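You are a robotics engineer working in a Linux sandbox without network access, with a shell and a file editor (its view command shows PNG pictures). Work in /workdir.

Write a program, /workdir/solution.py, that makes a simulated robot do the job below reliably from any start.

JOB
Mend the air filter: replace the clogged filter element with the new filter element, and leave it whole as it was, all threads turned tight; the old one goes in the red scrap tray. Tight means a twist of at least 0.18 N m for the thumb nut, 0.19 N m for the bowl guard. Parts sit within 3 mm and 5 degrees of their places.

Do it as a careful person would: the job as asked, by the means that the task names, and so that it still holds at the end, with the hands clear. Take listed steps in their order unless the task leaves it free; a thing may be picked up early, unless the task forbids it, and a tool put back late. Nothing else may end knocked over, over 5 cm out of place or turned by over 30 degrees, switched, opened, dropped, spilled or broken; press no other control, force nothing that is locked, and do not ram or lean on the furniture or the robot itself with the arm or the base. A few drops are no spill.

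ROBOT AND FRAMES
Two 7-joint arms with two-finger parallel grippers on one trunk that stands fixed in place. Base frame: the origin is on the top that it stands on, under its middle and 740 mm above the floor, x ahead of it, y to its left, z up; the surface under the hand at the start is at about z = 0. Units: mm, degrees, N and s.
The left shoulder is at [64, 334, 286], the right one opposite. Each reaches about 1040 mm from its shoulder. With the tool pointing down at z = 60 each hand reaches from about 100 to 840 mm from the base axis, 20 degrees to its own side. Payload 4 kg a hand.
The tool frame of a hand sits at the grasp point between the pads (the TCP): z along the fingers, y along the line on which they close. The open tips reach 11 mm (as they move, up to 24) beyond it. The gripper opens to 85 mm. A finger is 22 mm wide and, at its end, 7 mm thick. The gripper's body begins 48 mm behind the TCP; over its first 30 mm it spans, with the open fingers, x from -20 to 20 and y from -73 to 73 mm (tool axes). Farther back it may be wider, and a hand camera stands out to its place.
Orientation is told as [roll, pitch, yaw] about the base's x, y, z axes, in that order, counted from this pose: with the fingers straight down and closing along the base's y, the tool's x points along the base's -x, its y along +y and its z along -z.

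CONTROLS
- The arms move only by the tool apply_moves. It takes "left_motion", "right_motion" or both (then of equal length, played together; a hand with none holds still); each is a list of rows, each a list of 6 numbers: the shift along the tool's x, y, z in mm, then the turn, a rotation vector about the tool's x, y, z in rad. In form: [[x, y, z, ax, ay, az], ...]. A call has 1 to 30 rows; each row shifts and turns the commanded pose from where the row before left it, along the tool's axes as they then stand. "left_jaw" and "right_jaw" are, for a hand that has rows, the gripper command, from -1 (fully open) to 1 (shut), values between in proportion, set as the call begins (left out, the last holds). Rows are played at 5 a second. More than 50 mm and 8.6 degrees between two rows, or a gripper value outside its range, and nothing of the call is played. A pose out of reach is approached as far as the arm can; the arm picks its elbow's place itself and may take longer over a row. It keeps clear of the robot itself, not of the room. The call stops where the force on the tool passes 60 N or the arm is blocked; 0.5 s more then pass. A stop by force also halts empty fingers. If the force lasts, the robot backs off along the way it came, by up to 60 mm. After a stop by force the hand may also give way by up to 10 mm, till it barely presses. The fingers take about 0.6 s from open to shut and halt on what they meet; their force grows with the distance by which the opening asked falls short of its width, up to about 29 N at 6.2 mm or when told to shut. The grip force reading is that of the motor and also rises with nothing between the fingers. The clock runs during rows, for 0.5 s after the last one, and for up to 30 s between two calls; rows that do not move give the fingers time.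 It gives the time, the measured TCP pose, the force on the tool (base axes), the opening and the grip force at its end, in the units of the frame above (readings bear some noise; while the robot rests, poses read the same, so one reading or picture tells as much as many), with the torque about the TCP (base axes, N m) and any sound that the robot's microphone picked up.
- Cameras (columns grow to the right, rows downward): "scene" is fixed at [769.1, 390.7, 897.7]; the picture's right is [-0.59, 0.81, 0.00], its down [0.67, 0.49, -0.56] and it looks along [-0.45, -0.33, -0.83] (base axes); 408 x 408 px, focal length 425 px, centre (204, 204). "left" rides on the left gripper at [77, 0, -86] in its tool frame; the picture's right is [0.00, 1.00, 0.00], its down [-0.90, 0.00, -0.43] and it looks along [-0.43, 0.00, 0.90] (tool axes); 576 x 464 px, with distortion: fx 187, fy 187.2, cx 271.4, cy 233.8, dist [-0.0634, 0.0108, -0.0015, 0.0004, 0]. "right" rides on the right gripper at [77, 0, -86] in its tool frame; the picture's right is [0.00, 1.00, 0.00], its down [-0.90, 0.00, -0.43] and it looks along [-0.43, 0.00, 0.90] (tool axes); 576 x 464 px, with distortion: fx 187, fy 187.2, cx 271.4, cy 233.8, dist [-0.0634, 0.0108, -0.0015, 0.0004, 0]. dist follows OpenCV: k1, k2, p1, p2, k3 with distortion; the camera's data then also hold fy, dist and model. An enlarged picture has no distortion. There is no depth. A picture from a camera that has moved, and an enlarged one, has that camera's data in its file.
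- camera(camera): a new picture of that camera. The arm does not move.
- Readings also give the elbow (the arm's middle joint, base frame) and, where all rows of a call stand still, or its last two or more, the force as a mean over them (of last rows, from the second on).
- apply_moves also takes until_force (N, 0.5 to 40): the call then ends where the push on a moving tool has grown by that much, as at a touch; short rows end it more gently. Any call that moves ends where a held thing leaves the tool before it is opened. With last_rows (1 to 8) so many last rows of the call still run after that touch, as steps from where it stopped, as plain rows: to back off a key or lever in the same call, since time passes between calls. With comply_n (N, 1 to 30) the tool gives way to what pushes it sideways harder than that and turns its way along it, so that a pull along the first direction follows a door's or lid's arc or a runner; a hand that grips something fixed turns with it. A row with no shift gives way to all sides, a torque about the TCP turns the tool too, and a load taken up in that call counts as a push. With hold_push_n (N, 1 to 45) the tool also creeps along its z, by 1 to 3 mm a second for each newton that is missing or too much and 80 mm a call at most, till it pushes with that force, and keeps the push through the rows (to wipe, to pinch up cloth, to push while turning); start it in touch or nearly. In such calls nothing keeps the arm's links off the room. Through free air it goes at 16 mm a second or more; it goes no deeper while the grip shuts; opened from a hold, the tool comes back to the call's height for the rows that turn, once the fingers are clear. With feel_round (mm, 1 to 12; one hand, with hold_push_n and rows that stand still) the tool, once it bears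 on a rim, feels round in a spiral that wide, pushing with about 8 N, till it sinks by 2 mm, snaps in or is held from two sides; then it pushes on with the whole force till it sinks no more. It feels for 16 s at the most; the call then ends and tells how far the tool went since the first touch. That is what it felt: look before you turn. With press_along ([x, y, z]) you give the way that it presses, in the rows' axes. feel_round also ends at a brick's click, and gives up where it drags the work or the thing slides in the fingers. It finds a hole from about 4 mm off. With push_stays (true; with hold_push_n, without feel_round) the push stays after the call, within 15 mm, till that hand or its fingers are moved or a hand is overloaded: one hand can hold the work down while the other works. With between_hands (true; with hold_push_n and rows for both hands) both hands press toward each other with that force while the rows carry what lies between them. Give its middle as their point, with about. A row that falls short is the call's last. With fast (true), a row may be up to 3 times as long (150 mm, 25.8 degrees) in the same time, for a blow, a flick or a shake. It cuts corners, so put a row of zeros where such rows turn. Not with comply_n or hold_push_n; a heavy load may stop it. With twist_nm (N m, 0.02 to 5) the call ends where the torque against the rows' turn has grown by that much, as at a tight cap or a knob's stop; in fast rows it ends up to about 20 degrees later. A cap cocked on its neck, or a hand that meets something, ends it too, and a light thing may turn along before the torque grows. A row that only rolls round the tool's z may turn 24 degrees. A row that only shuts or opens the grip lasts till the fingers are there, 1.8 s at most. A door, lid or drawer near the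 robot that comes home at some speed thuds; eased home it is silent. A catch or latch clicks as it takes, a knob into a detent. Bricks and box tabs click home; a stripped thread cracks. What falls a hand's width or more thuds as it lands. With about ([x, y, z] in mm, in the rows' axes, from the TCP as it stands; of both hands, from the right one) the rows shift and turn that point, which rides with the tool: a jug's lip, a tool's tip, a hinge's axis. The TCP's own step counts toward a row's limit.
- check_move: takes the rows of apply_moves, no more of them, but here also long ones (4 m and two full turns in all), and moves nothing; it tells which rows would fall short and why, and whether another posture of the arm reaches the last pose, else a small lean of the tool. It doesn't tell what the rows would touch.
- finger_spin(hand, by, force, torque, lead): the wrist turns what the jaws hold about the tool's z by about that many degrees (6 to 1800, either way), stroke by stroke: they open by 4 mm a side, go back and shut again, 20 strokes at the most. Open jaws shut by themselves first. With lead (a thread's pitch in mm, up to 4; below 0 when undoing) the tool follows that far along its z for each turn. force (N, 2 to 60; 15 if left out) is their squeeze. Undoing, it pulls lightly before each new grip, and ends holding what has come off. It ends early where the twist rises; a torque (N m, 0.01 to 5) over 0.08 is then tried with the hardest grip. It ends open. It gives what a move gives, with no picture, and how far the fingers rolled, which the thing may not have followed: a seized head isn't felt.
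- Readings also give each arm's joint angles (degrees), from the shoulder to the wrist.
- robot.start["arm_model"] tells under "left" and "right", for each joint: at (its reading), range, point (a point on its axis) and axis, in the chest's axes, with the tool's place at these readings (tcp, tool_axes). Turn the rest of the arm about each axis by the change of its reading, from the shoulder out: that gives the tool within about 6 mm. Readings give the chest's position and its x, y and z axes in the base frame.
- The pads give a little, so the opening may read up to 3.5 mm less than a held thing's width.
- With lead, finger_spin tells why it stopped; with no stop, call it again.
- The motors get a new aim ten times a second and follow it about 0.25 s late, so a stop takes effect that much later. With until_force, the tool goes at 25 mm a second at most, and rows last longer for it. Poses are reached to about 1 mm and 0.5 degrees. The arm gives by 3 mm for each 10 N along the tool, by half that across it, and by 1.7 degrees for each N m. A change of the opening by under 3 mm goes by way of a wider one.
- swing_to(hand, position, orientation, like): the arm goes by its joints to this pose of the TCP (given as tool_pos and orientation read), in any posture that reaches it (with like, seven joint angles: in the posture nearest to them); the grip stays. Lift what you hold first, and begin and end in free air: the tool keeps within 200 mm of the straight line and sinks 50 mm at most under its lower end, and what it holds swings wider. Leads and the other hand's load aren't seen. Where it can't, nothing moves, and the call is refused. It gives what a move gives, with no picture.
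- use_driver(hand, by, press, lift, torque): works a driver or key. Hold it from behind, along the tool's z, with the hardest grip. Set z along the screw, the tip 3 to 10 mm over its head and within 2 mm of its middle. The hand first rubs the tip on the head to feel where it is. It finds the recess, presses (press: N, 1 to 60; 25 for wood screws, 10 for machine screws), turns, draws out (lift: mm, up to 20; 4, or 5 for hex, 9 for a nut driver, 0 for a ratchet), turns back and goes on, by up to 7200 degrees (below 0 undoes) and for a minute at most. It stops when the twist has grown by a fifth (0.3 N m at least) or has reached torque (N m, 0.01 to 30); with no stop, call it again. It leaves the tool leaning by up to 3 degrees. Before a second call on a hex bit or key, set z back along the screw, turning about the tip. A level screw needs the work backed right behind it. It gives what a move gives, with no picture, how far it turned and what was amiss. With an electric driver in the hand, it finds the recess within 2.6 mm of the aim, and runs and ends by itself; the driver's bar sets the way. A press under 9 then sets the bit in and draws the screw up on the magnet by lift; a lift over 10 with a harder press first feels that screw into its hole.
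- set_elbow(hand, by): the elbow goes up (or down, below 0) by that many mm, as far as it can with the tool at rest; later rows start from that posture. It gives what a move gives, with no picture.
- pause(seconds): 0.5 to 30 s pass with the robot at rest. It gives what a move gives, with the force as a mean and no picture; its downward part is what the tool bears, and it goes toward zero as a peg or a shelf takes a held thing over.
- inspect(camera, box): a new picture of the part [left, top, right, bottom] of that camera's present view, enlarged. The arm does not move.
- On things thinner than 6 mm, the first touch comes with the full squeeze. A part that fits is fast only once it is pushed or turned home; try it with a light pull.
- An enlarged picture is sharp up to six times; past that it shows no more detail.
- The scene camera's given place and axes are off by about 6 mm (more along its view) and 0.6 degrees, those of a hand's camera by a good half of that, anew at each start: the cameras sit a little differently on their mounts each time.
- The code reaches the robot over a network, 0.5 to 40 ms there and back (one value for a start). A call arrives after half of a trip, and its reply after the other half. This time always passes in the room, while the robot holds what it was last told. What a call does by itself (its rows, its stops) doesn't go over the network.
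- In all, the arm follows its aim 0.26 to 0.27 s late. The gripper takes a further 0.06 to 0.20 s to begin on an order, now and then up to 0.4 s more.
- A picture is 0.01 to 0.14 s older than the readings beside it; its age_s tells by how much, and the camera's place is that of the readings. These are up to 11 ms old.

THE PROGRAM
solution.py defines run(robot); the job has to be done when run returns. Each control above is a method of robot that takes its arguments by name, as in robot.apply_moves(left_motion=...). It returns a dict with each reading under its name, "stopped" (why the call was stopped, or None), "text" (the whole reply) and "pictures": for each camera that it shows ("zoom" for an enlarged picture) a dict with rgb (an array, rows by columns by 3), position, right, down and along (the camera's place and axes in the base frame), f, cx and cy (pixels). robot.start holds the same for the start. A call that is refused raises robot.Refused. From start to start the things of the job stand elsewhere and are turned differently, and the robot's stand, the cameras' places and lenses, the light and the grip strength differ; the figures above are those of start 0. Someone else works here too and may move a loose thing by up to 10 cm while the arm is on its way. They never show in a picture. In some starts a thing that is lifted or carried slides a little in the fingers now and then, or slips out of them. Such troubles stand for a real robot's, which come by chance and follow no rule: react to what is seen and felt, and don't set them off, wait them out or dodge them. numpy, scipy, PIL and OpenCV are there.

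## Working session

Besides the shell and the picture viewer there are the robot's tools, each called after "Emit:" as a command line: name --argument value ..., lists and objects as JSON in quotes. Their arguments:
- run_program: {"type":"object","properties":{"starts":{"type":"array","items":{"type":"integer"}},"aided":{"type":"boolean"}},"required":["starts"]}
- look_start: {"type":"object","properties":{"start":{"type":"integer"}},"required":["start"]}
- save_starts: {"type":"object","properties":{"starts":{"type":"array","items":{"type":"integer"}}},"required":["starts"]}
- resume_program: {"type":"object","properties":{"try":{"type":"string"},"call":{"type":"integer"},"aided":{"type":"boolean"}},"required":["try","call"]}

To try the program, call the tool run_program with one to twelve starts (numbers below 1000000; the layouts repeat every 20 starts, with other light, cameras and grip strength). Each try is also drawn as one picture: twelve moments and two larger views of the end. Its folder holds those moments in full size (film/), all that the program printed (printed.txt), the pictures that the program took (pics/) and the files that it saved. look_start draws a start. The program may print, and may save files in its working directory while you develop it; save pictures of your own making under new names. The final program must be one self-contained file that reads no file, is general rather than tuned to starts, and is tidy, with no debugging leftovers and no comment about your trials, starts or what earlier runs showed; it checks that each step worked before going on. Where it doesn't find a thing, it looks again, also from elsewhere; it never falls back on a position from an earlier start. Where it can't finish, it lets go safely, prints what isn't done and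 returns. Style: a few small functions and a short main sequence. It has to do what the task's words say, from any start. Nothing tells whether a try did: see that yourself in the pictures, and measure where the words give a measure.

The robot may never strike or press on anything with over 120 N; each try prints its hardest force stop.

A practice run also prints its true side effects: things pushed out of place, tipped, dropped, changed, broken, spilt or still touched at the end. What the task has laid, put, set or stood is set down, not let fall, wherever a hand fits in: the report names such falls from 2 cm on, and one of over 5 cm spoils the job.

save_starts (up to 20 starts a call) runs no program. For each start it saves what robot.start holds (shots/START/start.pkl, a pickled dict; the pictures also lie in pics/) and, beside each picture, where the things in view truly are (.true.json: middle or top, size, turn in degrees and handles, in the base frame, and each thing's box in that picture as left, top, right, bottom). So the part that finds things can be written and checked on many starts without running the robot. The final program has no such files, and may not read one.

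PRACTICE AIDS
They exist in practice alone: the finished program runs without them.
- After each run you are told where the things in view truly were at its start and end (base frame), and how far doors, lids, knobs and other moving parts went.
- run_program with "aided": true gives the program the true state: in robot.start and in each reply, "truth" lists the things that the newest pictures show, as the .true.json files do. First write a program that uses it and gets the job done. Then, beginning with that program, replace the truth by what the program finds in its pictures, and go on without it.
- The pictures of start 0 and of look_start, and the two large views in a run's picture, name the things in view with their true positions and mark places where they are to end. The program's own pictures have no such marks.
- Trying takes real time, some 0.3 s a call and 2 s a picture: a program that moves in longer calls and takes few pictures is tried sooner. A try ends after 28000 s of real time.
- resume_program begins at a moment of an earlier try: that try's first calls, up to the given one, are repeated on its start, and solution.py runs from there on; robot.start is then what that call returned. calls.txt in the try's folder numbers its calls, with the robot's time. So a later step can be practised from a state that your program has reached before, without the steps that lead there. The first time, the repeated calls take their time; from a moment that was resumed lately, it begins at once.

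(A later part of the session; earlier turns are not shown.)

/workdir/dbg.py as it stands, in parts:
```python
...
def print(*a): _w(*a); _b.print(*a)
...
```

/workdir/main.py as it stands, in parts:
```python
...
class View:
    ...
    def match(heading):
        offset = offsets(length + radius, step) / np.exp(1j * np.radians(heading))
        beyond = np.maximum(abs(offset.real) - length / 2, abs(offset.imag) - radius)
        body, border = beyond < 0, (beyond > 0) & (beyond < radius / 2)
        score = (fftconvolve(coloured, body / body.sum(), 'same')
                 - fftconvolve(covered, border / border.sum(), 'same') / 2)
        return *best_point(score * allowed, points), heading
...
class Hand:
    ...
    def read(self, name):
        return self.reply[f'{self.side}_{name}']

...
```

```bash
cd /workdir; cat brief.py; python brief.py runs/036_* | cut -c1-260; ls v | head -80
```

```text
import sys,re
for d in sys.argv[1:]:
    L=open(d+'/log.txt').read().split('\n');print('==',d)
    for l in L:
        if l.startswith('   >') or not l[:1].isdigit(): print(l[:170])
        elif ' e [' in l and (l.split(' op ')[1].strip().count(' ')>0): print(re.sub(r' e \[.*?\] \[.*?\] j7 \S+','',l)[:200].replace('the force on the tool changed by as much as was asked; the commanded pose now lies on the','TOUCH').split('TOUCH')[0])
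== runs/036_start100
   > bench_tint [] [0.38096857 0.02651954 5.1459613 ]
   > bench_tint [] [0.4104724  0.00909138 5.359168  ]
   > pick_out ['bowl guard'] [0.81, [355.83, 82.66]]
   > pick_out ['bowl guard'] [0.77, [358.21, 78.26]]
   > pick_out ['new element'] [0.88, [587.75, 127.26]]
   > pick_out ['new element'] [0.48, [385.44, 135.53]]
   > pick_out_tray [] [117.  81.]
   > pick_out_tray [] [138.  79.]
   > sight ['bowl guard'] [0.39, [365.5, 78.76]]
   > sight ['bowl guard'] [0.44, [361.8, 78.15]]
   > sight ['bowl guard'] [0.44, [361.94, 78.3]]
   > sight ['bowl guard'] [0.59, [362.75, 79.91]]
   > sight ['bowl guard'] [0.44, [362.92, 80.31]]
   > sight ['bowl guard'] [0.34, [363.43, 80.21]]
   > sight ['bowl guard'] [0.3, [363.7, 79.87]]
   > fit_mount [] [[-0.0, -0.0, -0.0, 0.0, 0.0, 0.0], [362.74, 79.94], 0.0]
   > sight ['bowl guard'] [0.39, [364.36, 86.24]]
   > sight ['bowl guard'] [0.42, [364.41, 85.99]]
   > sight ['bowl guard'] [0.51, [363.17, 85.51]]
   > sight ['bowl guard'] [0.66, [362.86, 86.31]]
   > sight ['bowl guard'] [0.66, [362.85, 86.42]]
   > sight ['bowl guard'] [0.47, [362.83, 86.29]]
   > sight ['bowl guard'] [0.36, [363.18, 86.02]]
   > fit_mount [] [[-0.85, 3.01, 0.44, -0.13, -0.05, -0.04], [360.88, 83.02], 0.01]
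   > sight ['bowl guard'] [0.36, [356.13, 86.56]]
   > sight ['bowl guard'] [0.38, [358.52, 86.12]]
   > sight ['bowl guard'] [0.47, [358.04, 86.25]]
   > sight ['bowl guard'] [0.63, [357.62, 85.09]]
   > sight ['bowl guard'] [0.72, [357.73, 85.05]]
   > sight ['bowl guard'] [0.53, [357.37, 85.32]]
   > sight ['bowl guard'] [0.42, [357.36, 85.32]]
   > fit_mount [] [[-2.24, 1.58, 5.68, -0.29, -0.0, 0.15], [360.06, 84.79], 0.08]
   > sight ['bowl guard'] [0.4, [361.97, 85.92]]
   > sight ['bowl guard'] [0.47, [360.9, 86.04]]
   > sight ['bowl guard'] [0.58, [360.6, 84.84]]
   > sight ['bowl guard'] [0.66, [359.78, 85.12]]
   > sight ['bowl guard'] [0.49, [359.8, 85.13]]
   > sight ['bowl guard'] [0.41, [360.13, 85.23]]
   > sight ['bowl guard'] [0.31, [360.19, 85.54]]
   > fit_mount [] [[-2.39, 1.53, 5.7, -0.33, 0.01, 0.19], [359.98, 84.9], 0.12]
   > sight ['bowl guard'] [0.32, [362.88, 86.39]]
   > sight ['bowl guard'] [0.34, [358.39, 86.23]]
   > sight ['bowl guard'] [0.49, [359.47, 85.28]]
   > sight ['bowl guard'] [0.64, [359.25, 85.21]]
   > sight ['bowl guard'] [0.45, [359.6, 85.25]]
   > sight ['bowl guard'] [0.39, [360.06, 85.35]]
   > sight ['bowl guard'] [0.35, [360.67, 85.6]]
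   > fit_mount [] [[-3.04, 1.47, 5.19, -0.38, 0.23, 0.18], [359.88, 84.92], 0.33]
   > sight ['bowl guard'] [0.34, [360.02, 84.27]]
   > sight ['bowl guard'] [0.52, [360.15, 84.9]]
   > sight ['bowl guard'] [0.62, [360.08, 84.76]]
   > sight ['bowl guard'] [0.54, [360.32, 85.07]]
   > sight ['bowl guard'] [0.39, [360.37, 84.96]]
   > sight ['bowl guard'] [0.33, [360.22, 84.9]]
   > sight ['bowl guard'] [0.27, [360.16, 84.98]]
   > sight ['bowl guard'] [0.43, [359.75, 84.05]]
   > sight ['bowl guard'] [0.49, [360.03, 85.18]]
   > sight ['bowl guard'] [0.66, [359.93, 84.93]]
   > sight ['bowl guard'] [0.74, [359.92, 85.02]]
   > sight ['bowl guard'] [0.59, [359.91, 84.96]]
   > sight ['bowl guard'] [0.46, [359.9, 84.91]]
   > sight ['bowl guard'] [0.37, [360.18, 84.66]]
   > sight ['bowl guard'] [0.46, [359.55, 85.51]]
   > sight ['bowl guard'] [0.53, [360.3, 84.78]]
   > sight ['bowl guard'] [0.69, [360.07, 84.95]]
   > sight ['bowl guard'] [0.75, [360.17, 84.89]]
   > sight ['bowl guard'] [0.6, [360.09, 84.92]]
   > sight ['bowl guard'] [0.48, [360.07, 84.95]]
   > sight ['bowl guard'] [0.41, [359.89, 85.06]]
   > sight ['bowl guard'] [0.42, [360.81, 85.24]]
   > sight ['bowl guard'] [0.47, [360.68, 85.2]]
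   > sight ['bowl guard'] [0.59, [359.92, 84.92]]
   > sight ['bowl guard'] [0.73, [359.9, 84.95]]
   > sight ['bowl guard'] [0.58, [359.91, 84.97]]
   > sight ['bowl guard'] [0.44, [359.99, 85.04]]
   > sight ['bowl guard'] [0.35, [360.03, 85.33]]
   > sight ['bowl guard'] [0.33, [359.09, 85.22]]
   > sight ['bowl guard'] [0.41, [359.45, 85.06]]
   > sight ['bowl guard'] [0.56, [359.73, 85.11]]
   > sight ['bowl guard'] [0.69, [359.54, 85.04]]
   > sight ['bowl guard'] [0.58, [359.62, 85.07]]
   > sight ['bowl guard'] [0.4, [359.75, 85.12]]
   > sight ['bowl guard'] [0.32, [359.93, 85.07]]
   > fit_mount [] [[-2.94, 1.74, 5.14, -0.35, 0.19, 0.16], [359.97, 84.98], 0.19]
51 130.6 take_off/park/set_down/feel_to 27 [398.9, 235.7, 91.2] F [-1.5, -0.3, 0.2] M -0.01 el 665.9 gf 35.2 op 55.1 the force on the tool changed by as much as was asked; the commanded pose now lies 
64 164.7 take_off/park/set_down/feel_to 25 [540.1, 234.8, 80.2] F [0.4, 0.0, 0.4] M 0.0 el 608.5 gf 34.7 op 47.7 the force on the tool changed by as much as was asked; the commanded pose now lies on t
127 305.5 take_off/park/set_down/feel_to 13 [500.1, 94.8, 28.5] F [0.1, 0.1, 0.8] M 0.01 el 581.4 gf 34.6 op 26.7 the force on the tool changed by as much as was asked; the commanded pose now lies on 
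141 349.9 take_off/park/set_down/feel_to 13 [350.3, 334.7, 25.1] F [0.9, -0.3, -0.6] M 0.0 el 638.9 gf 34.4 op 38.9 the force on the tool changed by as much as was asked; the commanded pose now lies o
   > pick_out_tray [] [125.99998474  85.99998474]
156 385.3 scrap/set_down/feel_to 16 [125.2, 86.4, 44.3] F [0.5, 0.2, 0.4] M 0.03 el 662.5 gf 34.8 op 30.1 
   > pick_out_tray [] [126.  84.]
   > shows_in_tray ['clogged element'] 0.9943502824858756
   > pick_out ['new element'] [0.95, [592.24, 130.3]]
   > sight ['new element'] [0.86, [591.54, 129.48]]
   > sight ['new element'] [0.65, [0.19, 0.34]]
   > sight ['new element'] [0.83, [0.18, 0.41]]
180 418.8 put_on/lower_on/feel_to 18 [360.9, 85.2, 179.5] F [-0.1, -0.4, -0.2] M 0.02 el 684.5 gf 35.2 op 29.3 
181 427.5 put_on/lower_on 2 [360.5, 84.2, 116.2] F [-0.23, 0.11, 1.07] M 0.01 el 664.6 gf 34.7 op 29.3 it sank and bears again, or is held from two sides; the commanded pose is now the measured one {'
   > pick_out ['baffle disc'] [0.91, [350.09, 335.18]]
   > sight ['baffle disc'] [0.85, [350.05, 334.91]]
   > sight ['baffle disc'] [0.79, [-0.24, 0.25]]
   > sight ['baffle disc'] [0.85, [-0.22, 0.24]]
201 465.6 put_on/lower_on/feel_to 9 [359.5, 85.1, 142.2] F [-0.3, 0.9, 0.8] M -0.02 el 670.9 gf 34.6 op 38.8 
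   > pick_out ['thumb nut'] [0.86, [500.44, 95.81]]
   > sight ['thumb nut'] [0.78, [499.55, 94.66]]
   > sight ['thumb nut'] [0.81, [0.65, 0.3]]
   > sight ['thumb nut'] [0.81, [0.64, 0.25]]
220 493.6 put_on/lower_on/feel_to 5 [360.0, 84.8, 160.6] F [-0.5, -0.1, -0.4] M 0.01 el 678.8 gf 34.9 op 26.2 
226 508.8 put_on/catch_thread/is_fast/feel_to 3 [359.3, 84.5, 159.0] F [-1.0, -1.9, 0.5] M 0.0 el 677.0 gf 35.4 op 27.4 the force on the tool changed by as much as was asked; the commanded pose now li
   > pick_out ['bowl'] [0.85, [539.96, 234.13]]
   > sight ['bowl'] [0.67, [539.92, 233.73]]
   > sight ['bowl'] [0.62, [-0.13, 0.4]]
   > sight ['bowl'] [0.64, [-0.17, 0.41]]
306 648.5 put_on/lower_on/feel_to 21 [359.8, 84.4, 140.1] F [-1.0, 0.4, 0.3] M -0.03 el 671.7 gf 34.6 op 47.6 
   > pick_out ['bowl guard'] [0.89, [399.11, 235.09]]
   > sight ['bowl guard'] [0.84, [398.85, 234.51]]
   > sight ['bowl guard'] [0.76, [0.76, 0.33]]
   > sight ['bowl guard'] [0.81, [0.75, 0.35]]
328 680.8 put_on/lower_on/feel_to 27 [359.7, 85.5, 151.4] F [-0.5, 0.8, 1.7] M 0.0 el 676.6 gf 34.1 op 55.1 
329 687.1 put_on/lower_on 2 [360.7, 84.2, 147.9] F [0.38, -0.34, 3.42] M 0.01 el 672.3 gf 34.6 op 55.1 it sank and bears again, or is held from two sides; the commanded pose is now the measured one {'
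335 704.4 put_on/catch_thread/is_fast/feel_to 3 [360.0, 84.8, 145.2] F [-0.6, -0.1, -0.2] M -0.05 el 672.9 gf 34.7 op 55.8 the force on the tool changed by as much as was asked; the commanded pose now
The filter is mended.

== runs/036_start101
   > bench_tint [] [0.4277873  0.01344156 5.120259  ]
   > bench_tint [] [0.44088316 0.02750158 5.169183  ]
   > pick_out ['bowl guard'] [0.73, [407.76, 81.07]]
   > pick_out ['bowl guard'] [0.46, [416.83, 82.15]]
   > pick_out ['new element'] [0.88, [511.97, 145.22]]
   > pick_out ['new element'] [0.84, [518.62, 145.04]]
   > pick_out_tray [] [169.  82.]
   > pick_out_tray [] [198.  84.]
   > sight ['bowl guard'] [0.35, [416.47, 83.98]]
   > sight ['bowl guard'] [0.42, [413.24, 83.11]]
   > sight ['bowl guard'] [0.43, [413.41, 83.38]]
   > sight ['bowl guard'] [0.61, [414.19, 85.01]]
   > sight ['bowl guard'] [0.45, [414.1, 85.34]]
   > sight ['bowl guard'] [0.32, [414.57, 85.45]]
   > sight ['bowl guard'] [0.27, [414.82, 85.89]]
   > fit_mount [] [[0.0, -0.0, -0.0, 0.0, -0.0, -0.0], [414.18, 85.0], 0.0]
   > sight ['bowl guard'] [0.36, [408.91, 86.2]]
   > sight ['bowl guard'] [0.39, [407.04, 84.66]]
   > sight ['bowl guard'] [0.49, [407.02, 85.47]]
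   > sight ['bowl guard'] [0.66, [407.45, 86.22]]
   > sight ['bowl guard'] [0.69, [407.48, 86.54]]
   > sight ['bowl guard'] [0.48, [407.29, 86.25]]
   > sight ['bowl guard'] [0.39, [407.39, 86.06]]
   > fit_mount [] [[2.9, 1.76, 0.93, -0.11, 0.12, 0.01], [410.24, 83.75], 0.01]
   > sight ['bowl guard'] [0.35, [410.29, 86.65]]
   > sight ['bowl guard'] [0.38, [410.26, 86.84]]
   > sight ['bowl guard'] [0.46, [408.99, 86.86]]
   > sight ['bowl guard'] [0.65, [408.95, 85.85]]
   > sight ['bowl guard'] [0.71, [408.96, 85.79]]
   > sight ['bowl guard'] [0.53, [408.73, 86.07]]
   > sight ['bowl guard'] [0.44, [408.69, 86.09]]
   > fit_mount [] [[2.76, 0.64, 4.17, -0.19, -0.02, -0.26], [410.21, 85.1], 0.08]
   > sight ['bowl guard'] [0.37, [410.65, 86.23]]
   > sight ['bowl guard'] [0.44, [412.14, 85.43]]
   > sight ['bowl guard'] [0.57, [411.35, 85.43]]
   > sight ['bowl guard'] [0.71, [410.67, 84.81]]
   > sight ['bowl guard'] [0.56, [410.67, 84.8]]
   > sight ['bowl guard'] [0.44, [411.04, 84.81]]
   > sight ['bowl guard'] [0.32, [411.29, 84.69]]
   > fit_mount [] [[2.93, 0.53, 3.99, -0.19, -0.04, -0.31], [410.35, 85.0], 0.19]
   > sight ['bowl guard'] [0.3, [409.04, 86.3]]
   > sight ['bowl guard'] [0.33, [409.1, 84.55]]
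   > sight ['bowl guard'] [0.41, [410.4, 85.37]]
   > sight ['bowl guard'] [0.63, [410.42, 84.88]]
   > sight ['bowl guard'] [0.54, [410.4, 84.88]]
   > sight ['bowl guard'] [0.4, [411.57, 85.05]]
   > sight ['bowl guard'] [0.36, [411.55, 85.13]]
   > fit_mount [] [[3.09, 0.54, 4.0, -0.19, -0.09, -0.3], [410.36, 84.99], 0.2]
   > sight ['bowl guard'] [0.33, [410.48, 84.85]]
   > sight ['bowl guard'] [0.51, [410.46, 84.83]]
   > sight ['bowl guard'] [0.63, [410.41, 84.97]]
   > sight ['bowl guard'] [0.58, [410.48, 85.12]]
   > sight ['bowl guard'] [0.44, [410.62, 85.17]]
   > sight ['bowl guard'] [0.31, [409.89, 85.0]]
   > sight ['bowl guard'] [0.26, [410.48, 84.88]]
   > sight ['bowl guard'] [0.4, [410.07, 84.47]]
   > sight ['bowl guard'] [0.46, [410.2, 84.52]]
   > sight ['bowl guard'] [0.58, [410.4, 85.28]]
   > sight ['bowl guard'] [0.72, [410.4, 85.4]]
   > sight ['bowl guard'] [0.66, [410.41, 85.31]]
   > sight ['bowl guard'] [0.49, [410.35, 85.24]]
   > sight ['bowl guard'] [0.41, [410.23, 85.15]]
   > sight ['bowl guard'] [0.41, [409.74, 85.46]]
   > sight ['bowl guard'] [0.49, [410.66, 84.66]]
   > sight ['bowl guard'] [0.66, [410.39, 84.81]]
   > sight ['bowl guard'] [0.75, [410.39, 84.78]]
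   > sight ['bowl guard'] [0.68, [410.38, 84.79]]
   > sight ['bowl guard'] [0.52, [410.34, 84.84]]
   > sight ['bowl guard'] [0.45, [410.22, 84.98]]
   > sight ['bowl guard'] [0.42, [411.24, 85.14]]
   > sight ['bowl guard'] [0.47, [411.17, 85.0]]
   > sight ['bowl guard'] [0.57, [410.38, 84.97]]
   > sight ['bowl guard'] [0.74, [410.34, 84.97]]
   > sight ['bowl guard'] [0.66, [410.39, 84.97]]
   > sight ['bowl guard'] [0.5, [410.46, 84.98]]
   > sight ['bowl guard'] [0.4, [410.61, 84.99]]
   > sight ['bowl guard'] [0.31, [410.02, 85.42]]
   > sight ['bowl guard'] [0.36, [410.1, 84.7]]
   > sight ['bowl guard'] [0.49, [410.53, 84.96]]
   > sight ['bowl guard'] [0.64, [410.37, 84.95]]
   > sight ['bowl guard'] [0.68, [410.47, 84.96]]
   > sight ['bowl guard'] [0.47, [410.53, 84.95]]
   > sight ['bowl guard'] [0.35, [410.66, 84.93]]
   > fit_mount [] [[3.15, 0.77, 4.08, -0.14, -0.12, -0.29], [410.42, 85.03], 0.25]
49 125.2 take_off/park/set_down/feel_to 27 [408.9, 245.5, 90.9] F [-0.7, 0.0, 0.8] M 0.0 el 663.6 gf 39.5 op 56.0 the force on the tool changed by as much as was asked; the commanded pose now lies on 
62 156.7 take_off/park/set_down/feel_to 25 [620.0, 84.4, 80.9] F [-0.2, 0.0, -0.4] M -0.03 el 530.9 gf 39.7 op 48.1 the force on the tool changed by as much as was asked; the commanded pose now lies o
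120 294.4 take_off/park/set_down/feel_to 13 [540.4, 255.2, 28.6] F [-0.6, -0.1, 0.8] M 0.01 el 587.8 gf 39.8 op 26.8 the force on the tool changed by as much as was asked; the commanded pose now lies 
136 326.6 take_off/park/set_down/feel_to 13 [640.0, 205.4, 25.6] F [0.2, -0.5, -0.1] M 0.01 el 521.5 gf 39.9 op 38.8 the force on the tool changed by as much as was asked; the commanded pose now lies 
   > pick_out_tray [] [176.  86.]
151 365.2 scrap/set_down/feel_to 16 [176.4, 86.0, 44.5] F [1.0, -0.5, 0.2] M 0.02 el 657.2 gf 40.3 op 30.3 
   > pick_out_tray [] [176.          85.99998474]
   > shows_in_tray ['clogged element'] 0.9943502824858756
   > pick_out ['new element'] [0.95, [514.51, 148.6]]
   > sight ['new element'] [0.89, [514.64, 148.28]]
   > sight ['new element'] [0.47, [0.71, -0.04]]
   > sight ['new element'] [0.86, [0.73, -0.05]]
171 397.1 put_on/lower_on/feel_to 18 [410.5, 84.9, 116.6] F [0.2, -0.3, 0.6] M -0.05 el 648.8 gf 39.7 op 29.8 
   > pick_out ['baffle disc'] [0.93, [639.74, 205.65]]
   > sight ['baffle disc'] [0.01, [648.02, 201.46]]
Trouble: the baffle disc is no longer where it was.
   > pick_out ['baffle disc'] [0.92, [606.19, 147.81]]
   > pick_out ['baffle disc'] [0.92, [606.06, 147.42]]
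   > pick_out ['bowl'] [0.85, [620.03, 84.86]]
   > sight ['bowl'] [0.65, [620.58, 84.55]]
201 459.6 take_off/park/set_down/feel_to 25 [649.7, 255.1, 79.9] F [-0.5, -0.6, 0.2] M -0.01 el 548.5 gf 39.6 op 48.3 the force on the tool changed by as much as was asked; the commanded pose now lies
   > pick_out ['baffle disc'] [0.93, [606.17, 147.64]]
   > sight ['baffle disc'] [0.85, [606.48, 147.9]]
   > sight ['baffle disc'] [0.78, [0.22, 0.05]]
   > sight ['baffle disc'] [0.8, [0.25, 0.04]]
222 492.4 put_on/lower_on/feel_to 9 [410.9, 85.0, 151.9] F [0.0, -0.1, -0.4] M 0.02 el 661.5 gf 39.6 op 38.9 
223 496.8 put_on/lower_on 2 [410.1, 85.7, 142.1] F [-0.69, -0.21, 3.43] M 0.0 el 658.6 gf 39.7 op 38.9 it sank and bears again, or is held from two sides; the commanded pose is now the measured one {'
< truncated lines 243-1281 >
...uard'] [0.39, [390.71, -84.3]]
   > sight ['bowl guard'] [0.46, [390.34, -86.66]]
   > sight ['bowl guard'] [0.61, [390.38, -85.84]]
   > sight ['bowl guard'] [0.76, [390.28, -85.66]]
   > sight ['bowl guard'] [0.61, [390.59, -85.8]]
   > sight ['bowl guard'] [0.45, [390.34, -85.74]]
   > sight ['bowl guard'] [0.37, [389.19, -85.1]]
   > fit_mount [] [[1.33, 0.08, 0.28, -0.01, 0.06, 0.01], [391.04, -84.41], 0.01]
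   > sight ['bowl guard'] [0.38, [387.12, -85.26]]
   > sight ['bowl guard'] [0.44, [388.3, -84.85]]
   > sight ['bowl guard'] [0.57, [389.13, -85.6]]
   > sight ['bowl guard'] [0.68, [390.19, -85.7]]
   > sight ['bowl guard'] [0.56, [389.4, -85.65]]
   > sight ['bowl guard'] [0.45, [389.37, -85.62]]
   > sight ['bowl guard'] [0.38, [389.35, -85.29]]
   > fit_mount [] [[0.51, -0.37, 2.37, -0.09, 0.12, 0.21], [390.25, -84.78], 0.06]
   > sight ['bowl guard'] [0.38, [389.77, -82.83]]
   > sight ['bowl guard'] [0.46, [389.01, -83.89]]
   > sight ['bowl guard'] [0.57, [389.43, -84.12]]
   > sight ['bowl guard'] [0.53, [389.44, -84.08]]
   > sight ['bowl guard'] [0.44, [388.63, -83.72]]
   > sight ['bowl guard'] [0.31, [387.95, -83.64]]
   > sight ['bowl guard'] [0.27, [389.11, -84.89]]
   > fit_mount [] [[0.28, -0.55, 2.82, -0.1, 0.1, 0.19], [389.98, -84.56], 0.35]
   > sight ['bowl guard'] [0.3, [390.27, -82.6]]
   > sight ['bowl guard'] [0.32, [389.2, -86.23]]
   > sight ['bowl guard'] [0.51, [390.46, -85.7]]
   > sight ['bowl guard'] [0.42, [390.31, -85.69]]
   > sight ['bowl guard'] [0.3, [390.03, -84.53]]
   > sight ['bowl guard'] [0.26, [389.91, -84.26]]
   > sight ['bowl guard'] [0.24, [389.65, -84.22]]
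   > fit_mount [] [[0.74, -0.57, 1.75, -0.15, -0.04, 0.27], [390.1, -84.67], 0.58]
   > sight ['bowl guard'] [0.4, [390.13, -84.54]]
   > sight ['bowl guard'] [0.57, [390.14, -84.53]]
   > sight ['bowl guard'] [0.64, [390.25, -84.4]]
   > sight ['bowl guard'] [0.6, [390.36, -84.37]]
   > sight ['bowl guard'] [0.42, [390.1, -84.94]]
   > sight ['bowl guard'] [0.31, [389.61, -84.06]]
   > sight ['bowl guard'] [0.26, [389.48, -84.05]]
   > sight ['bowl guard'] [0.49, [390.22, -85.38]]
   > sight ['bowl guard'] [0.64, [389.69, -84.66]]
   > sight ['bowl guard'] [0.73, [389.82, -84.71]]
   > sight ['bowl guard'] [0.7, [389.77, -84.68]]
   > sight ['bowl guard'] [0.54, [389.83, -84.72]]
   > sight ['bowl guard'] [0.45, [389.91, -84.77]]
   > sight ['bowl guard'] [0.38, [390.1, -84.95]]
   > sight ['bowl guard'] [0.47, [389.48, -84.97]]
   > sight ['bowl guard'] [0.52, [390.26, -84.64]]
   > sight ['bowl guard'] [0.67, [390.36, -84.55]]
   > sight ['bowl guard'] [0.68, [390.24, -84.61]]
   > sight ['bowl guard'] [0.52, [390.05, -84.65]]
   > sight ['bowl guard'] [0.44, [389.99, -84.64]]
   > sight ['bowl guard'] [0.39, [389.77, -84.65]]
   > sight ['bowl guard'] [0.46, [389.81, -84.11]]
   > sight ['bowl guard'] [0.5, [389.83, -84.35]]
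   > sight ['bowl guard'] [0.56, [390.07, -85.01]]
   > sight ['bowl guard'] [0.54, [389.98, -84.98]]
   > sight ['bowl guard'] [0.38, [389.96, -84.87]]
   > sight ['bowl guard'] [0.35, [388.75, -83.89]]
   > sight ['bowl guard'] [0.33, [388.57, -83.95]]
   > sight ['bowl guard'] [0.38, [390.49, -85.27]]
   > sight ['bowl guard'] [0.53, [390.27, -85.16]]
   > sight ['bowl guard'] [0.59, [390.22, -85.41]]
   > sight ['bowl guard'] [0.43, [390.2, -85.3]]
   > sight ['bowl guard'] [0.28, [390.22, -86.15]]
   > sight ['bowl guard'] [0.23, [389.36, -84.7]]
   > sight ['bowl guard'] [0.21, [389.78, -84.95]]
   > fit_mount [] [[0.57, -0.18, 1.77, -0.12, 0.06, 0.25], [390.09, -84.8], 0.21]
50 136.1 take_off/park/set_down/feel_to 27 [339.3, -224.6, 90.5] F [-0.5, 0.9, 0.6] M 0.02 el 678.9 gf 41.3 op 54.9 the force on the tool changed by as much as was asked; the commanded pose now lies o
62 167.2 take_off/park/set_down/feel_to 25 [460.2, -225.1, 81.0] F [-0.1, -0.6, 0.3] M -0.02 el 640.4 gf 41.4 op 47.9 the force on the tool changed by as much as was asked; the commanded pose now lies
122 302.7 take_off/park/set_down/feel_to 13 [630.6, -225.7, 27.7] F [-0.7, -0.2, 0.9] M 0.01 el 530.9 gf 41.4 op 27.2 the force on the tool changed by as much as was asked; the commanded pose now lies
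136 338.6 take_off/park/set_down/feel_to 13 [400.5, -324.8, 25.8] F [0.6, 0.6, 0.3] M 0.03 el 629.4 gf 41.9 op 38.6 the force on the tool changed by as much as was asked; the commanded pose now lies o
   > pick_out_tray [] [625. -84.]
155 376.2 scrap/set_down/feel_to 16 [625.5, -83.1, 44.7] F [-0.1, 0.7, 0.9] M 0.01 el 517.0 gf 41.7 op 30.1 
   > pick_out_tray [] [624. -84.]
   > shows_in_tray ['clogged element'] 0.9999999999999999
   > pick_out ['new element'] [0.94, [247.47, -146.91]]
   > sight ['new element'] [0.91, [247.28, -147.45]]
   > sight ['new element'] [0.84, [0.8, 0.16]]
   > sight ['new element'] [0.85, [0.79, 0.17]]
179 416.8 put_on/lower_on/feel_to 18 [389.7, -84.5, 115.9] F [0.3, -0.4, 1.3] M 0.02 el 655.2 gf 41.9 op 29.4 
   > pick_out ['baffle disc'] [0.92, [400.96, -324.54]]
   > sight ['baffle disc'] [0.92, [399.79, -324.8]]
   > sight ['baffle disc'] [0.85, [0.99, 0.22]]
   > sight ['baffle disc'] [0.87, [0.93, 0.22]]
198 450.5 put_on/lower_on/feel_to 9 [390.3, -85.2, 141.3] F [-0.7, -0.3, 1.2] M 0.01 el 664.4 gf 41.7 op 38.9 
   > pick_out ['thumb nut'] [0.79, [631.4, -224.79]]
   > sight ['thumb nut'] [0.77, [629.93, -224.82]]
   > sight ['thumb nut'] [0.74, [-0.14, 0.18]]
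   > sight ['thumb nut'] [0.72, [-0.1, 0.22]]
217 480.9 put_on/lower_on/feel_to 5 [389.8, -85.0, 161.2] F [0.2, 0.1, 1.0] M -0.03 el 673.7 gf 42.1 op 26.6 
223 497.7 put_on/catch_thread/is_fast/feel_to 3 [390.2, -85.4, 158.7] F [-0.7, -2.9, 0.0] M -0.01 el 660.5 gf 41.2 op 26.4 the force on the tool changed by as much as was asked; the commanded pose now
   > pick_out ['bowl'] [0.83, [461.2, -224.48]]
   > sight ['bowl'] [0.67, [461.19, -224.85]]
   > sight ['bowl'] [0.67, [0.49, 0.13]]
   > sight ['bowl'] [0.67, [0.42, 0.13]]
302 635.4 put_on/lower_on/feel_to 21 [390.1, -84.7, 140.2] F [0.7, 0.1, 0.3] M 0.03 el 664.9 gf 42.2 op 47.6 
   > pick_out ['bowl guard'] [0.87, [340.21, -223.94]]
   > sight ['bowl guard'] [0.81, [339.51, -224.11]]
   > sight ['bowl guard'] [0.77, [-0.26, 0.24]]
   > sight ['bowl guard'] [0.73, [-0.24, 0.25]]
320 668.1 put_on/lower_on/feel_to 27 [391.0, -84.7, 150.8] F [0.7, -0.3, -1.3] M 0.02 el 668.4 gf 40.9 op 55.3 
321 674.5 put_on/lower_on 2 [389.8, -84.9, 147.5] F [-0.39, -0.02, 3.44] M 0.01 el 669.0 gf 41.5 op 55.3 it sank and bears again, or is held from two sides; the commanded pose is now the measured one 
328 692.7 put_on/catch_thread/is_fast/feel_to 3 [390.1, -85.6, 145.9] F [0.3, -0.5, 0.2] M 0.01 el 665.0 gf 41.6 op 55.9 the force on the tool changed by as much as was asked; the commanded pose now l
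The filter is mended.

== runs/036_start111
   > bench_tint [] [0.39587307 0.02325583 5.118833  ]
   > bench_tint [] [0.44005108 0.03597832 5.1247063 ]
   > pick_out ['bowl guard'] [0.78, [385.21, -78.27]]
   > pick_out ['bowl guard'] [0.75, [389.49, -91.5]]
   > pick_out ['new element'] [0.91, [246.4, -199.43]]
   > pick_out ['new element'] [0.92, [249.37, -212.84]]
   > pick_out_tray [] [612. -78.]
   > pick_out_tray [] [619. -89.]
   > sight ['bowl guard'] [0.47, [384.17, -84.22]]
   > sight ['bowl guard'] [0.53, [386.37, -84.57]]
   > sight ['bowl guard'] [0.72, [386.52, -84.64]]
   > sight ['bowl guard'] [0.49, [386.45, -84.72]]
   > sight ['bowl guard'] [0.37, [385.59, -83.8]]
   > sight ['bowl guard'] [0.33, [383.28, -85.89]]
   > sight ['bowl guard'] [0.31, [385.26, -85.5]]
   > fit_mount [] [[0.0, 0.0, 0.0, -0.0, 0.0, 0.0], [386.5, -84.63], 0.0]
   > sight ['bowl guard'] [0.43, [389.59, -86.27]]
   > sight ['bowl guard'] [0.6, [389.14, -86.27]]
   > sight ['bowl guard'] [0.66, [388.83, -86.52]]
   > sight ['bowl guard'] [0.48, [389.0, -86.62]]
   > sight ['bowl guard'] [0.38, [387.65, -85.94]]
   > sight ['bowl guard'] [0.36, [387.61, -85.93]]
   > sight ['bowl guard'] [0.31, [387.46, -86.23]]
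   > fit_mount [] [[1.01, -1.05, 0.01, 0.04, 0.05, 0.02], [388.12, -84.88], 0.0]
   > sight ['bowl guard'] [0.47, [390.42, -84.86]]
   > sight ['bowl guard'] [0.58, [390.25, -83.72]]
   > sight ['bowl guard'] [0.66, [391.27, -83.76]]
   > sight ['bowl guard'] [0.49, [391.32, -83.76]]
   > sight ['bowl guard'] [0.4, [390.91, -83.82]]
   > sight ['bowl guard'] [0.32, [390.66, -83.67]]
   > sight ['bowl guard'] [0.26, [390.63, -82.91]]
   > fit_mount [] [[1.31, 0.54, -4.92, 0.2, 0.2, 0.26], [390.1, -85.21], 0.1]
   > sight ['bowl guard'] [0.38, [387.28, -83.62]]
   > sight ['bowl guard'] [0.48, [389.25, -84.15]]
   > sight ['bowl guard'] [0.64, [389.31, -84.79]]
   > sight ['bowl guard'] [0.67, [389.39, -84.93]]
   > sight ['bowl guard'] [0.53, [388.53, -84.49]]
   > sight ['bowl guard'] [0.43, [388.84, -84.82]]
   > sight ['bowl guard'] [0.38, [388.39, -85.3]]
   > fit_mount [] [[1.05, 0.57, -4.39, 0.23, 0.21, 0.25], [389.86, -85.11], 0.29]
   > sight ['bowl guard'] [0.31, [390.19, -82.03]]
   > sight ['bowl guard'] [0.33, [388.77, -85.53]]
   > sight ['bowl guard'] [0.54, [390.01, -85.17]]
   > sight ['bowl guard'] [0.55, [390.0, -85.14]]
   > sight ['bowl guard'] [0.39, [390.0, -84.39]]
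   > sight ['bowl guard'] [0.32, [389.92, -84.25]]
   > sight ['bowl guard'] [0.28, [389.8, -83.83]]
   > fit_mount [] [[1.22, 0.57, -4.46, 0.23, 0.16, 0.27], [389.88, -85.11], 0.28]
   > sight ['bowl guard'] [0.49, [389.69, -85.12]]
   > sight ['bowl guard'] [0.7, [389.75, -85.16]]
   > sight ['bowl guard'] [0.72, [389.77, -85.12]]
   > sight ['bowl guard'] [0.6, [389.85, -85.37]]
   > sight ['bowl guard'] [0.42, [389.73, -85.51]]
   > sight ['bowl guard'] [0.31, [389.9, -84.55]]
   > sight ['bowl guard'] [0.27, [390.19, -84.67]]
   > sight ['bowl guard'] [0.52, [390.0, -85.25]]
   > sight ['bowl guard'] [0.65, [389.67, -85.1]]
   > sight ['bowl guard'] [0.67, [389.39, -84.98]]
   > sight ['bowl guard'] [0.53, [389.45, -85.08]]
   > sight ['bowl guard'] [0.42, [389.44, -85.09]]
   > sight ['bowl guard'] [0.38, [389.42, -85.39]]
   > sight ['bowl guard'] [0.34, [389.32, -85.59]]
   > sight ['bowl guard'] [0.46, [389.41, -85.29]]
   > sight ['bowl guard'] [0.58, [390.04, -84.92]]
   > sight ['bowl guard'] [0.71, [390.13, -84.94]]
   > sight ['bowl guard'] [0.59, [390.08, -84.95]]
   > sight ['bowl guard'] [0.45, [390.08, -84.98]]
   > sight ['bowl guard'] [0.36, [390.06, -85.25]]
   > sight ['bowl guard'] [0.32, [390.18, -85.45]]
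   > sight ['bowl guard'] [0.47, [389.45, -84.93]]
   > sight ['bowl guard'] [0.63, [389.74, -85.58]]
   > sight ['bowl guard'] [0.73, [389.7, -85.57]]
   > sight ['bowl guard'] [0.58, [389.7, -85.43]]
   > sight ['bowl guard'] [0.44, [389.71, -85.37]]
   > sight ['bowl guard'] [0.37, [389.58, -85.17]]
   > sight ['bowl guard'] [0.33, [389.25, -85.24]]
   > sight ['bowl guard'] [0.42, [389.9, -85.29]]
   > sight ['bowl guard'] [0.59, [389.94, -85.28]]
   > sight ['bowl guard'] [0.64, [389.92, -85.38]]
   > sight ['bowl guard'] [0.47, [389.93, -85.1]]
   > sight ['bowl guard'] [0.35, [389.98, -84.96]]
   > sight ['bowl guard'] [0.3, [389.88, -84.85]]
   > sight ['bowl guard'] [0.27, [390.16, -84.67]]
   > fit_mount [] [[1.39, 0.84, -4.67, 0.23, 0.11, 0.22], [389.73, -85.11], 0.17]
53 137.6 take_off/park/set_down/feel_to 27 [429.9, -235.7, 91.5] F [-0.2, -0.5, 0.5] M -0.04 el 657.9 gf 29.8 op 54.9 the force on the tool changed by as much as was asked; the commanded pose now lies
67 176.8 take_off/park/set_down/feel_to 25 [229.6, -95.2, 79.4] F [0.2, -0.5, 0.6] M 0.04 el 674.3 gf 30.7 op 48.2 the force on the tool changed by as much as was asked; the commanded pose now lies on
129 315.8 take_off/park/set_down/feel_to 13 [579.9, -235.2, 28.1] F [-0.5, -0.4, -0.1] M 0.01 el 567.2 gf 30.8 op 26.6 the force on the tool changed by as much as was asked; the commanded pose now lie
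144 355.9 take_off/park/set_down/feel_to 13 [350.4, -325.9, 25.6] F [-0.2, 0.1, 0.2] M 0.0 el 640.5 gf 30.8 op 38.0 the force on the tool changed by as much as was asked; the commanded pose now lies o
   > pick_out_tray [] [625. -84.]
160 391.9 scrap/set_down/feel_to 16 [625.8, -84.2, 44.5] F [0.5, 0.0, -0.1] M 0.0 el 517.1 gf 30.9 op 28.7 
   > pick_out_tray [] [624.99993896 -85.        ]
   > shows_in_tray ['clogged element'] 0.9830508474576272
   > pick_out ['new element'] [0.91, [248.45, -207.33]]
   > sight ['new element'] [0.86, [246.94, -207.56]]
186 439.8 pick_up/park/set_down/feel_to 16 [680.4, -283.2, 40.7] F [-0.6, 0.6, -0.2] M 0.02 el 509.3 gf 30.8 op 29.4 the force on the tool changed by as much as was asked; the commanded pose now lies 
   > pick_out ['new element'] [0.95, [681.28, -283.41]]
   > sight ['new element'] [0.9, [679.91, -283.16]]
   > sight ['new element'] [0.74, [-1.25, -0.17]]
   > sight ['new element'] [0.72, [-1.31, -0.18]]
204 472.5 put_on/lower_on/feel_to 18 [390.2, -85.2, 116.8] F [0.4, 0.2, 0.3] M 0.01 el 655.8 gf 30.7 op 29.7 
   > pick_out ['baffle disc'] [0.92, [350.86, -326.4]]
   > sight ['baffle disc'] [0.93, [350.14, -326.29]]
   > sight ['baffle disc'] [0.86, [-0.12, -0.26]]
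   > sight ['baffle disc'] [0.89, [-0.11, -0.27]]
225 507.4 put_on/lower_on/feel_to 9 [390.0, -86.0, 141.0] F [-0.4, -0.6, 0.7] M 0.0 el 665.8 gf 30.6 op 37.9 
   > pick_out ['thumb nut'] [0.86, [580.07, -235.07]]
   > sight ['thumb nut'] [0.59, [579.61, -235.02]]
   > sight ['thumb nut'] [0.61, [0.69, -0.21]]
   > sight ['thumb nut'] [0.69, [0.77, -0.21]]
245 537.9 put_on/lower_on/feel_to 5 [390.5, -85.0, 161.2] F [0.5, 0.3, 1.7] M 0.06 el 670.9 gf 31.1 op 26.8 
252 555.2 put_on/catch_thread/is_fast/feel_to 3 [390.0, -85.4, 159.2] F [3.0, -0.1, -0.7] M 0.0 el 663.6 gf 30.9 op 26.6 the force on the tool changed by as much as was asked; the commanded pose now l
   > pick_out ['bowl'] [0.85, [230.02, -95.18]]
   > sight ['bowl'] [0.67, [228.91, -95.26]]
   > sight ['bowl'] [0.65, [-2.45, -0.16]]
   > sight ['bowl'] [0.65, [-2.45, -0.16]]
343 698.8 put_on/lower_on/feel_to 21 [390.4, -85.6, 140.6] F [-0.2, 0.2, 0.5] M 0.0 el 663.9 gf 31.0 op 48.0 
   > pick_out ['bowl guard'] [0.88, [429.99, -236.29]]
   > sight ['bowl guard'] [0.78, [429.43, -236.41]]
   > sight ['bowl guard'] [0.55, [-1.05, -0.38]]
   > sight ['bowl guard'] [0.54, [-1.05, -0.4]]
360 730.5 put_on/lower_on/feel_to 27 [389.8, -84.2, 150.8] F [-0.3, 0.8, -0.7] M -0.02 el 670.2 gf 30.9 op 56.0 the force on the tool changed by as much as was asked; the commanded pose now lies on th
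361 736.0 put_on/lower_on 2 [389.5, -85.3, 148.0] F [0.47, -0.65, 3.61] M 0.0 el 665.5 gf 30.4 op 56.0 it sank and bears again, or is held from two sides; the commanded pose is now the measured one {'
367 754.0 put_on/catch_thread/is_fast/feel_to 3 [390.0, -85.4, 144.6] F [0.6, 0.0, 0.1] M 0.0 el 664.2 gf 30.5 op 54.9 the force on the tool changed by as much as was asked; the commanded pose now lie
The filter is mended.

a.png
b.png
c.png
cal.png
drops.png
flip.png
fp41.png
lying.png
lying_mask.png
masks.png
scenes.png
```

View /workdir/runs/036_start104/film.png

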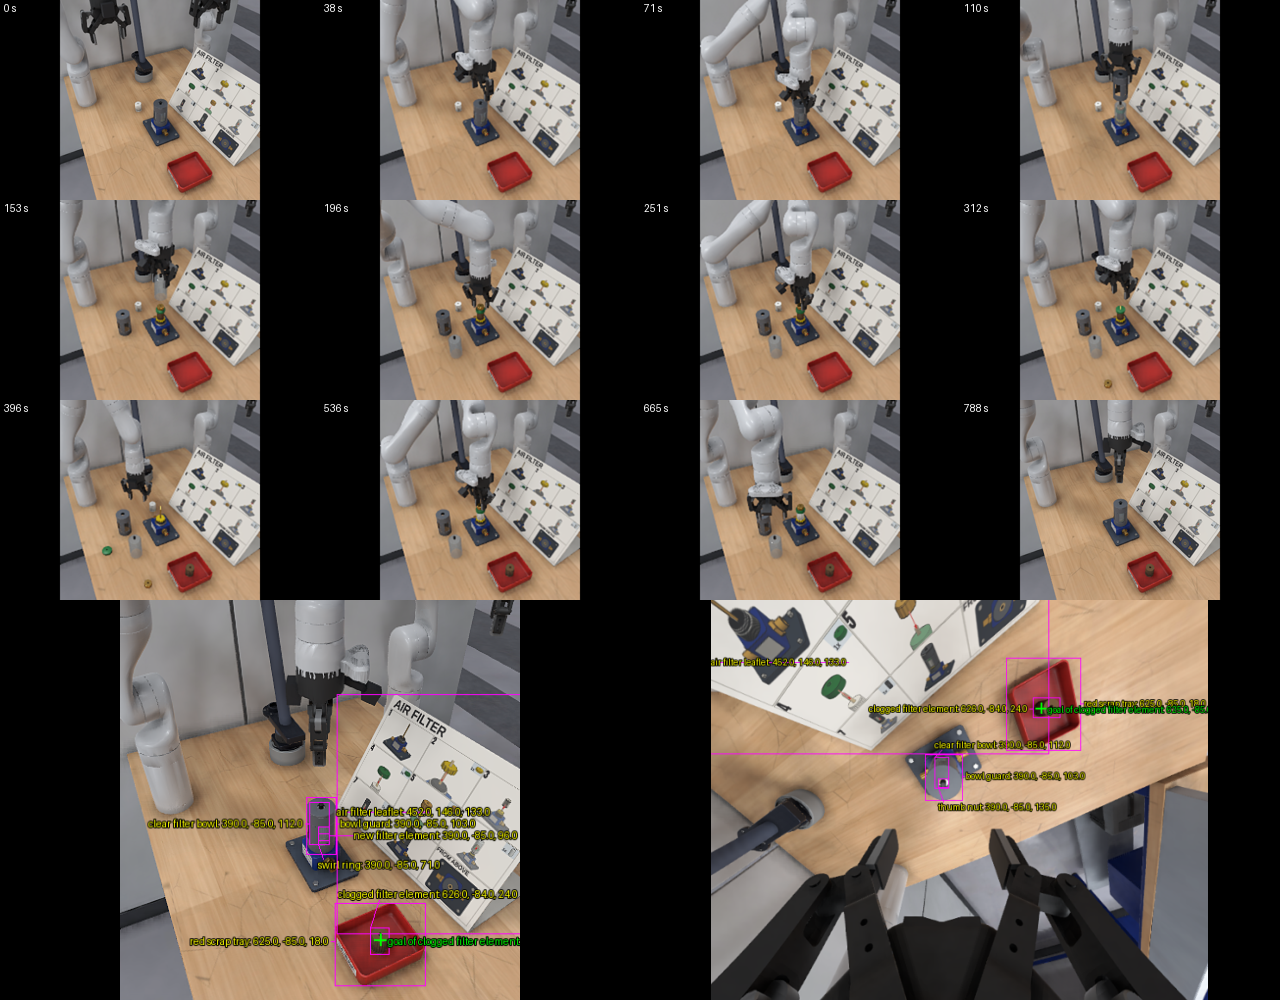

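```bash
cd /workdir; cat > tw.py <<'E'
import sys,re
for d in sys.argv[1:]:
    L=open(d+'/log.txt').read().split('\n'); seqs=[]; cur=None
    for l in L:
        if 'screw_tight' in l and ' M ' in l:
            if cur is None: cur=[]; seqs.append(cur)
            cur.append(float(re.search(r' M (\S+)',l)[1]))
        elif 'pick_up' in l: cur=None
    tr=[l[9:60] for l in L if l.startswith('Trouble')]
    print(d.split('/')[-1],[s[-4:] for s in seqs],tr,L[-2][:60])
E
python tw.py runs/036_*
```

```text
036_start100 [[0.28, 0.31, 0.25, 0.34], [0.18, 0.29, 0.3, 0.3]] [] The filter is mended.
036_start101 [[0.27, 0.43, 0.26, 0.55], [0.16, 0.28, 0.3, 0.29]] ['the baffle disc is no longer where it was.'] The filter is mended.
036_start102 [[0.18, 0.27, 0.38, 0.47], [0.23, 0.27, 0.32, 0.3]] [] The filter is mended.
036_start103 [[0.17, 0.13, -0.05, 0.39], [0.19, 0.28, 0.29, 0.38]] ['the new element is no longer where it was.'] The filter is mended.
036_start104 [[0.32, 0.38, 0.19, 0.27], [0.24, 0.27, 0.33, 0.38]] ['the new element is no longer where it was.', 'the bowl slid in the fingers.'] The filter is mended.
036_start105 [[0.2, 0.28, 0.34, 0.35], [0.23, 0.31, 0.35, 0.32]] [] The filter is mended.
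036_start106 [[0.21, 0.39, 0.38, 0.29], [0.21, 0.29, 0.3, 0.33]] [] The filter is mended.
036_start107 [[0.13, 0.27, 0.27, 0.29], [0.22, 0.27, 0.31, 0.34]] [] The filter is mended.
036_start108 [[0.3, 0.28, 0.13, 0.33], [0.26, 0.33, 0.32, 0.3]] [] The filter is mended.
036_start109 [[0.2, 0.27, 0.32, 0.34], [0.23, 0.28, 0.31, 0.35]] [] The filter is mended.
036_start110 [[0.28, 0.19, 0.32, 0.46], [0.26, 0.29, 0.37, 0.37]] [] The filter is mended.
036_start111 [[0.23, 0.1, 0.19, 0.3], [0.25, 0.28, 0.31, 0.34]] [] The filter is mended.
```

```bash
cd /workdir; for s in 103 111 108; do echo == $s; grep "screw_tight" runs/036_start$s/log.txt | awk '{print}' | grep ' M ' | python -c "
import sys,re
L=[l for l in sys.stdin]
L=[l for l in L if float(re.search(r' op (\S+)',l)[1])<45]
for l in L[-22:]:
    m=re.match(r'(\d+) (\S+) (\S+) (\d+) (\[.*?\]) e (\[.*?\]) (\[.*?\]) j7 (\S+) F (\[.*?\]) M (\S+) .* op (\S+) ?(.{0,30})',l)
    print(m[1],m[3].split('/')[-2],m[5],m[7].split(',')[-1],m[9],m[10],m[11],m[12])
"; done
```

```text
== 103
299 stroke [389.8, -85.4, 153.7]  -98.2] [-2.32, 1.62, -3.86] 0.11 26.8  
300 stroke [389.8, -85.4, 153.7]  -101.0] [-2.74, 1.4, -2.74] 0.09 26.8  
301 stroke [389.8, -85.4, 153.7]  -104.1] [-2.42, 1.07, -2.85] 0.15 26.8  
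302 stroke [389.7, -85.6, 153.8]  -107.1] [-2.86, 0.78, -2.71] 0.12 26.8  
303 stroke [389.7, -85.7, 154.0]  -110.5] [-1.58, -1.2, -3.24] 0.07 26.8  
304 stroke [389.9, -85.2, 154.3]  -117.1] [-0.55, 0.54, -2.94] 0.13 26.3  
305 stroke [389.8, -85.2, 154.3]  -120.3] [0.65, 0.1, -3.21] 0.14 26.3  
306 stroke [389.8, -85.3, 154.4]  -123.1] [0.03, -0.17, -3.39] 0.17 26.3  
307 stroke [389.8, -85.3, 154.4]  -125.8] [0.06, 0.48, -3.42] 0.18 26.3  
308 stroke [389.6, -85.2, 154.2]  -129.0] [0.21, 0.09, -3.09] 0.22 26.3  
309 stroke [389.6, -85.2, 154.2]  -132.0] [0.14, -0.01, -0.84] 0.18 26.9  
310 stroke [389.6, -85.2, 154.2]  -134.7] [0.86, 0.1, -3.24] 0.41 26.9  
311 stroke [389.5, -85.2, 154.3]  -137.9] [0.39, 0.06, -3.33] 0.37 26.9  
312 stroke [389.7, -85.2, 154.4]  -141.1] [-1.99, 1.09, -2.89] 0.25 27.2  
313 stroke [390.0, -84.9, 154.5]  -143.9] [-2.36, 1.45, -1.22] 0.25 27.2  
314 stroke [389.6, -85.0, 154.6]  -147.2] [-0.34, 1.91, -0.9] 0.25 27.2  
315 stroke [389.2, -85.3, 154.6]  -150.0] [-2.33, 2.47, -0.2] 0.11 27.2  
316 stroke [389.3, -85.3, 154.6]  -153.0] [-1.84, 2.13, 0.06] 0.24 27.2  
317 stroke [389.5, -85.2, 154.7]  -156.0] [-2.13, 2.19, -0.37] 0.17 27.2  
318 stroke [389.9, -85.2, 154.9]  -159.2] [-2.01, 2.33, -0.32] 0.13 26.8  
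319 stroke [390.3, -85.2, 155.0]  -162.3] [-1.57, 2.51, -0.43] -0.05 26.8  
320 stroke [390.1, -85.1, 155.2]  -168.8] [-1.87, 2.34, -0.16] 0.39 26.8  
== 111
298 regrip [389.5, -84.5, 153.6]  -41.5] [-0.25, 1.35, 0.17] -0.02 27.3  
299 stroke [389.6, -84.4, 153.6]  -51.4] [-0.8, 3.4, 0.2] 0.02 27.3  
300 stroke [389.7, -84.4, 153.5]  -58.6] [0.24, 3.22, -0.07] 0.03 27.3  
301 stroke [389.7, -84.4, 153.5]  -65.5] [0.56, 3.52, -0.22] -0.01 27.3  
302 stroke [389.8, -84.4, 153.5]  -72.3] [0.86, 3.14, -0.05] 0.06 27.3  
303 stroke [389.9, -84.4, 153.5]  -79.5] [0.65, 3.18, 0.05] 0.04 27.3  
304 stroke [390.0, -84.3, 153.5]  -86.4] [0.42, 3.32, -0.05] 0.1 27.3  
305 stroke [390.0, -84.4, 153.5]  -89.3] [2.39, 2.33, 0.09] 0.1 27.3  
306 stroke [390.0, -84.4, 153.5]  -92.4] [2.71, 2.36, -0.08] 0.1 27.3  
307 stroke [390.0, -84.5, 153.5]  -95.4] [2.73, 2.48, 0.07] 0.12 27.3  
308 stroke [390.1, -85.1, 153.8]  -98.3] [1.94, 2.26, 0.15] 0.11 27.3  
309 stroke [390.0, -85.6, 153.8]  -101.3] [2.66, 0.68, -0.14] 0.05 26.8  
310 stroke [389.7, -85.7, 153.7]  -108.5] [2.75, -0.01, 0.14] 0.19 26.3  
311 stroke [389.8, -85.9, 153.6]  -111.5] [0.8, 0.19, 0.18] 0.17 26.3  
312 stroke [389.7, -85.8, 153.6]  -114.1] [2.6, -0.53, 0.15] 0.24 26.3  
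313 stroke [389.7, -85.6, 153.6]  -117.2] [2.63, -0.87, 2.43] 0.27 26.3  
314 stroke [389.7, -85.5, 153.6]  -120.2] [3.35, -1.01, 0.42] 0.17 26.3  
315 stroke [389.8, -85.5, 153.6]  -123.2] [0.9, -0.79, 0.4] 0.36 26.9  
316 stroke [389.8, -85.4, 153.6]  -126.1] [1.09, -0.3, 0.48] 0.23 26.9  
317 stroke [389.9, -85.2, 153.5]  -129.1] [-0.14, -2.1, 0.29] 0.1 26.9  
318 stroke [390.1, -85.0, 153.5]  -132.0] [1.35, -0.26, -0.44] 0.19 26.9  
319 stroke [390.0, -85.2, 153.5]  -135.1] [-0.35, -0.43, 0.07] 0.3 26.9  
== 108
278 regrip [389.5, -85.0, 154.0]  -39.7] [-0.3, 0.2, 0.4] 0.0 40.9  
279 regrip [390.0, -84.6, 156.0]  -39.7] [0.6, -0.5, 0.1] 0.0 40.9  
280 regrip [389.9, -84.9, 155.9]  -39.7] [-0.15, -0.34, 0.21] -0.01 27.2  
281 stroke [389.9, -84.9, 155.5]  98.2] [-4.8, -6.0, 0.1] 0.01 27.2  
282 stroke [389.9, -84.9, 155.5]  91.8] [-4.3, -6.3, 0.0] 0.06 27.2  
283 regrip [390.1, -84.6, 156.0]  91.5] [-0.49, -1.6, -0.89] -0.02 40.3  
284 regrip [390.5, -84.4, 152.5]  -39.9] [-1.0, -0.3, 0.0] 0.01 40.3  
285 regrip [390.4, -84.5, 153.8]  -40.1] [-0.6, -0.3, 0.4] -0.01 40.3  
286 regrip [389.3, -84.6, 154.9]  -40.1] [-0.96, -0.42, 1.85] -0.01 26.9  
287 stroke [389.4, -84.5, 154.9]  -47.0] [-1.76, -3.17, 3.48] 0.02 26.9  
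288 stroke [389.4, -84.4, 154.9]  -54.1] [-0.79, -1.1, 0.18] 0.01 26.9  
289 stroke [389.6, -84.4, 154.8]  -60.9] [-2.65, -0.29, 3.13] 0.05 26.9  
290 stroke [389.7, -84.4, 154.8]  -67.9] [-0.78, -0.84, 3.03] 0.05 26.9  
291 stroke [390.1, -84.3, 154.8]  -75.0] [-2.75, 0.35, 0.6] 0.1 26.4  
292 stroke [390.0, -84.5, 154.8]  -77.9] [-0.08, 2.78, -0.08] 0.12 26.4  
293 stroke [390.1, -84.5, 154.8]  -80.9] [-1.09, 0.3, 2.54] 0.07 26.4  
294 stroke [390.2, -84.6, 154.7]  -87.5] [-1.82, -0.13, 3.65] 0.13 26.4  
295 stroke [390.2, -84.6, 154.7]  -90.6] [-0.23, 0.49, 2.91] 0.24 26.4  
296 stroke [390.2, -84.7, 154.6]  -93.6] [0.31, 0.69, 0.68] 0.3 26.4  
297 stroke [390.2, -84.8, 154.6]  -96.6] [1.02, 2.04, 0.14] 0.28 26.8  
298 stroke [389.9, -85.0, 154.5]  -99.5] [1.33, 0.09, -0.49] 0.13 26.8  
299 stroke [390.0, -84.7, 154.6]  -102.6] [-2.65, -0.08, -0.13] 0.33 26.8  
```

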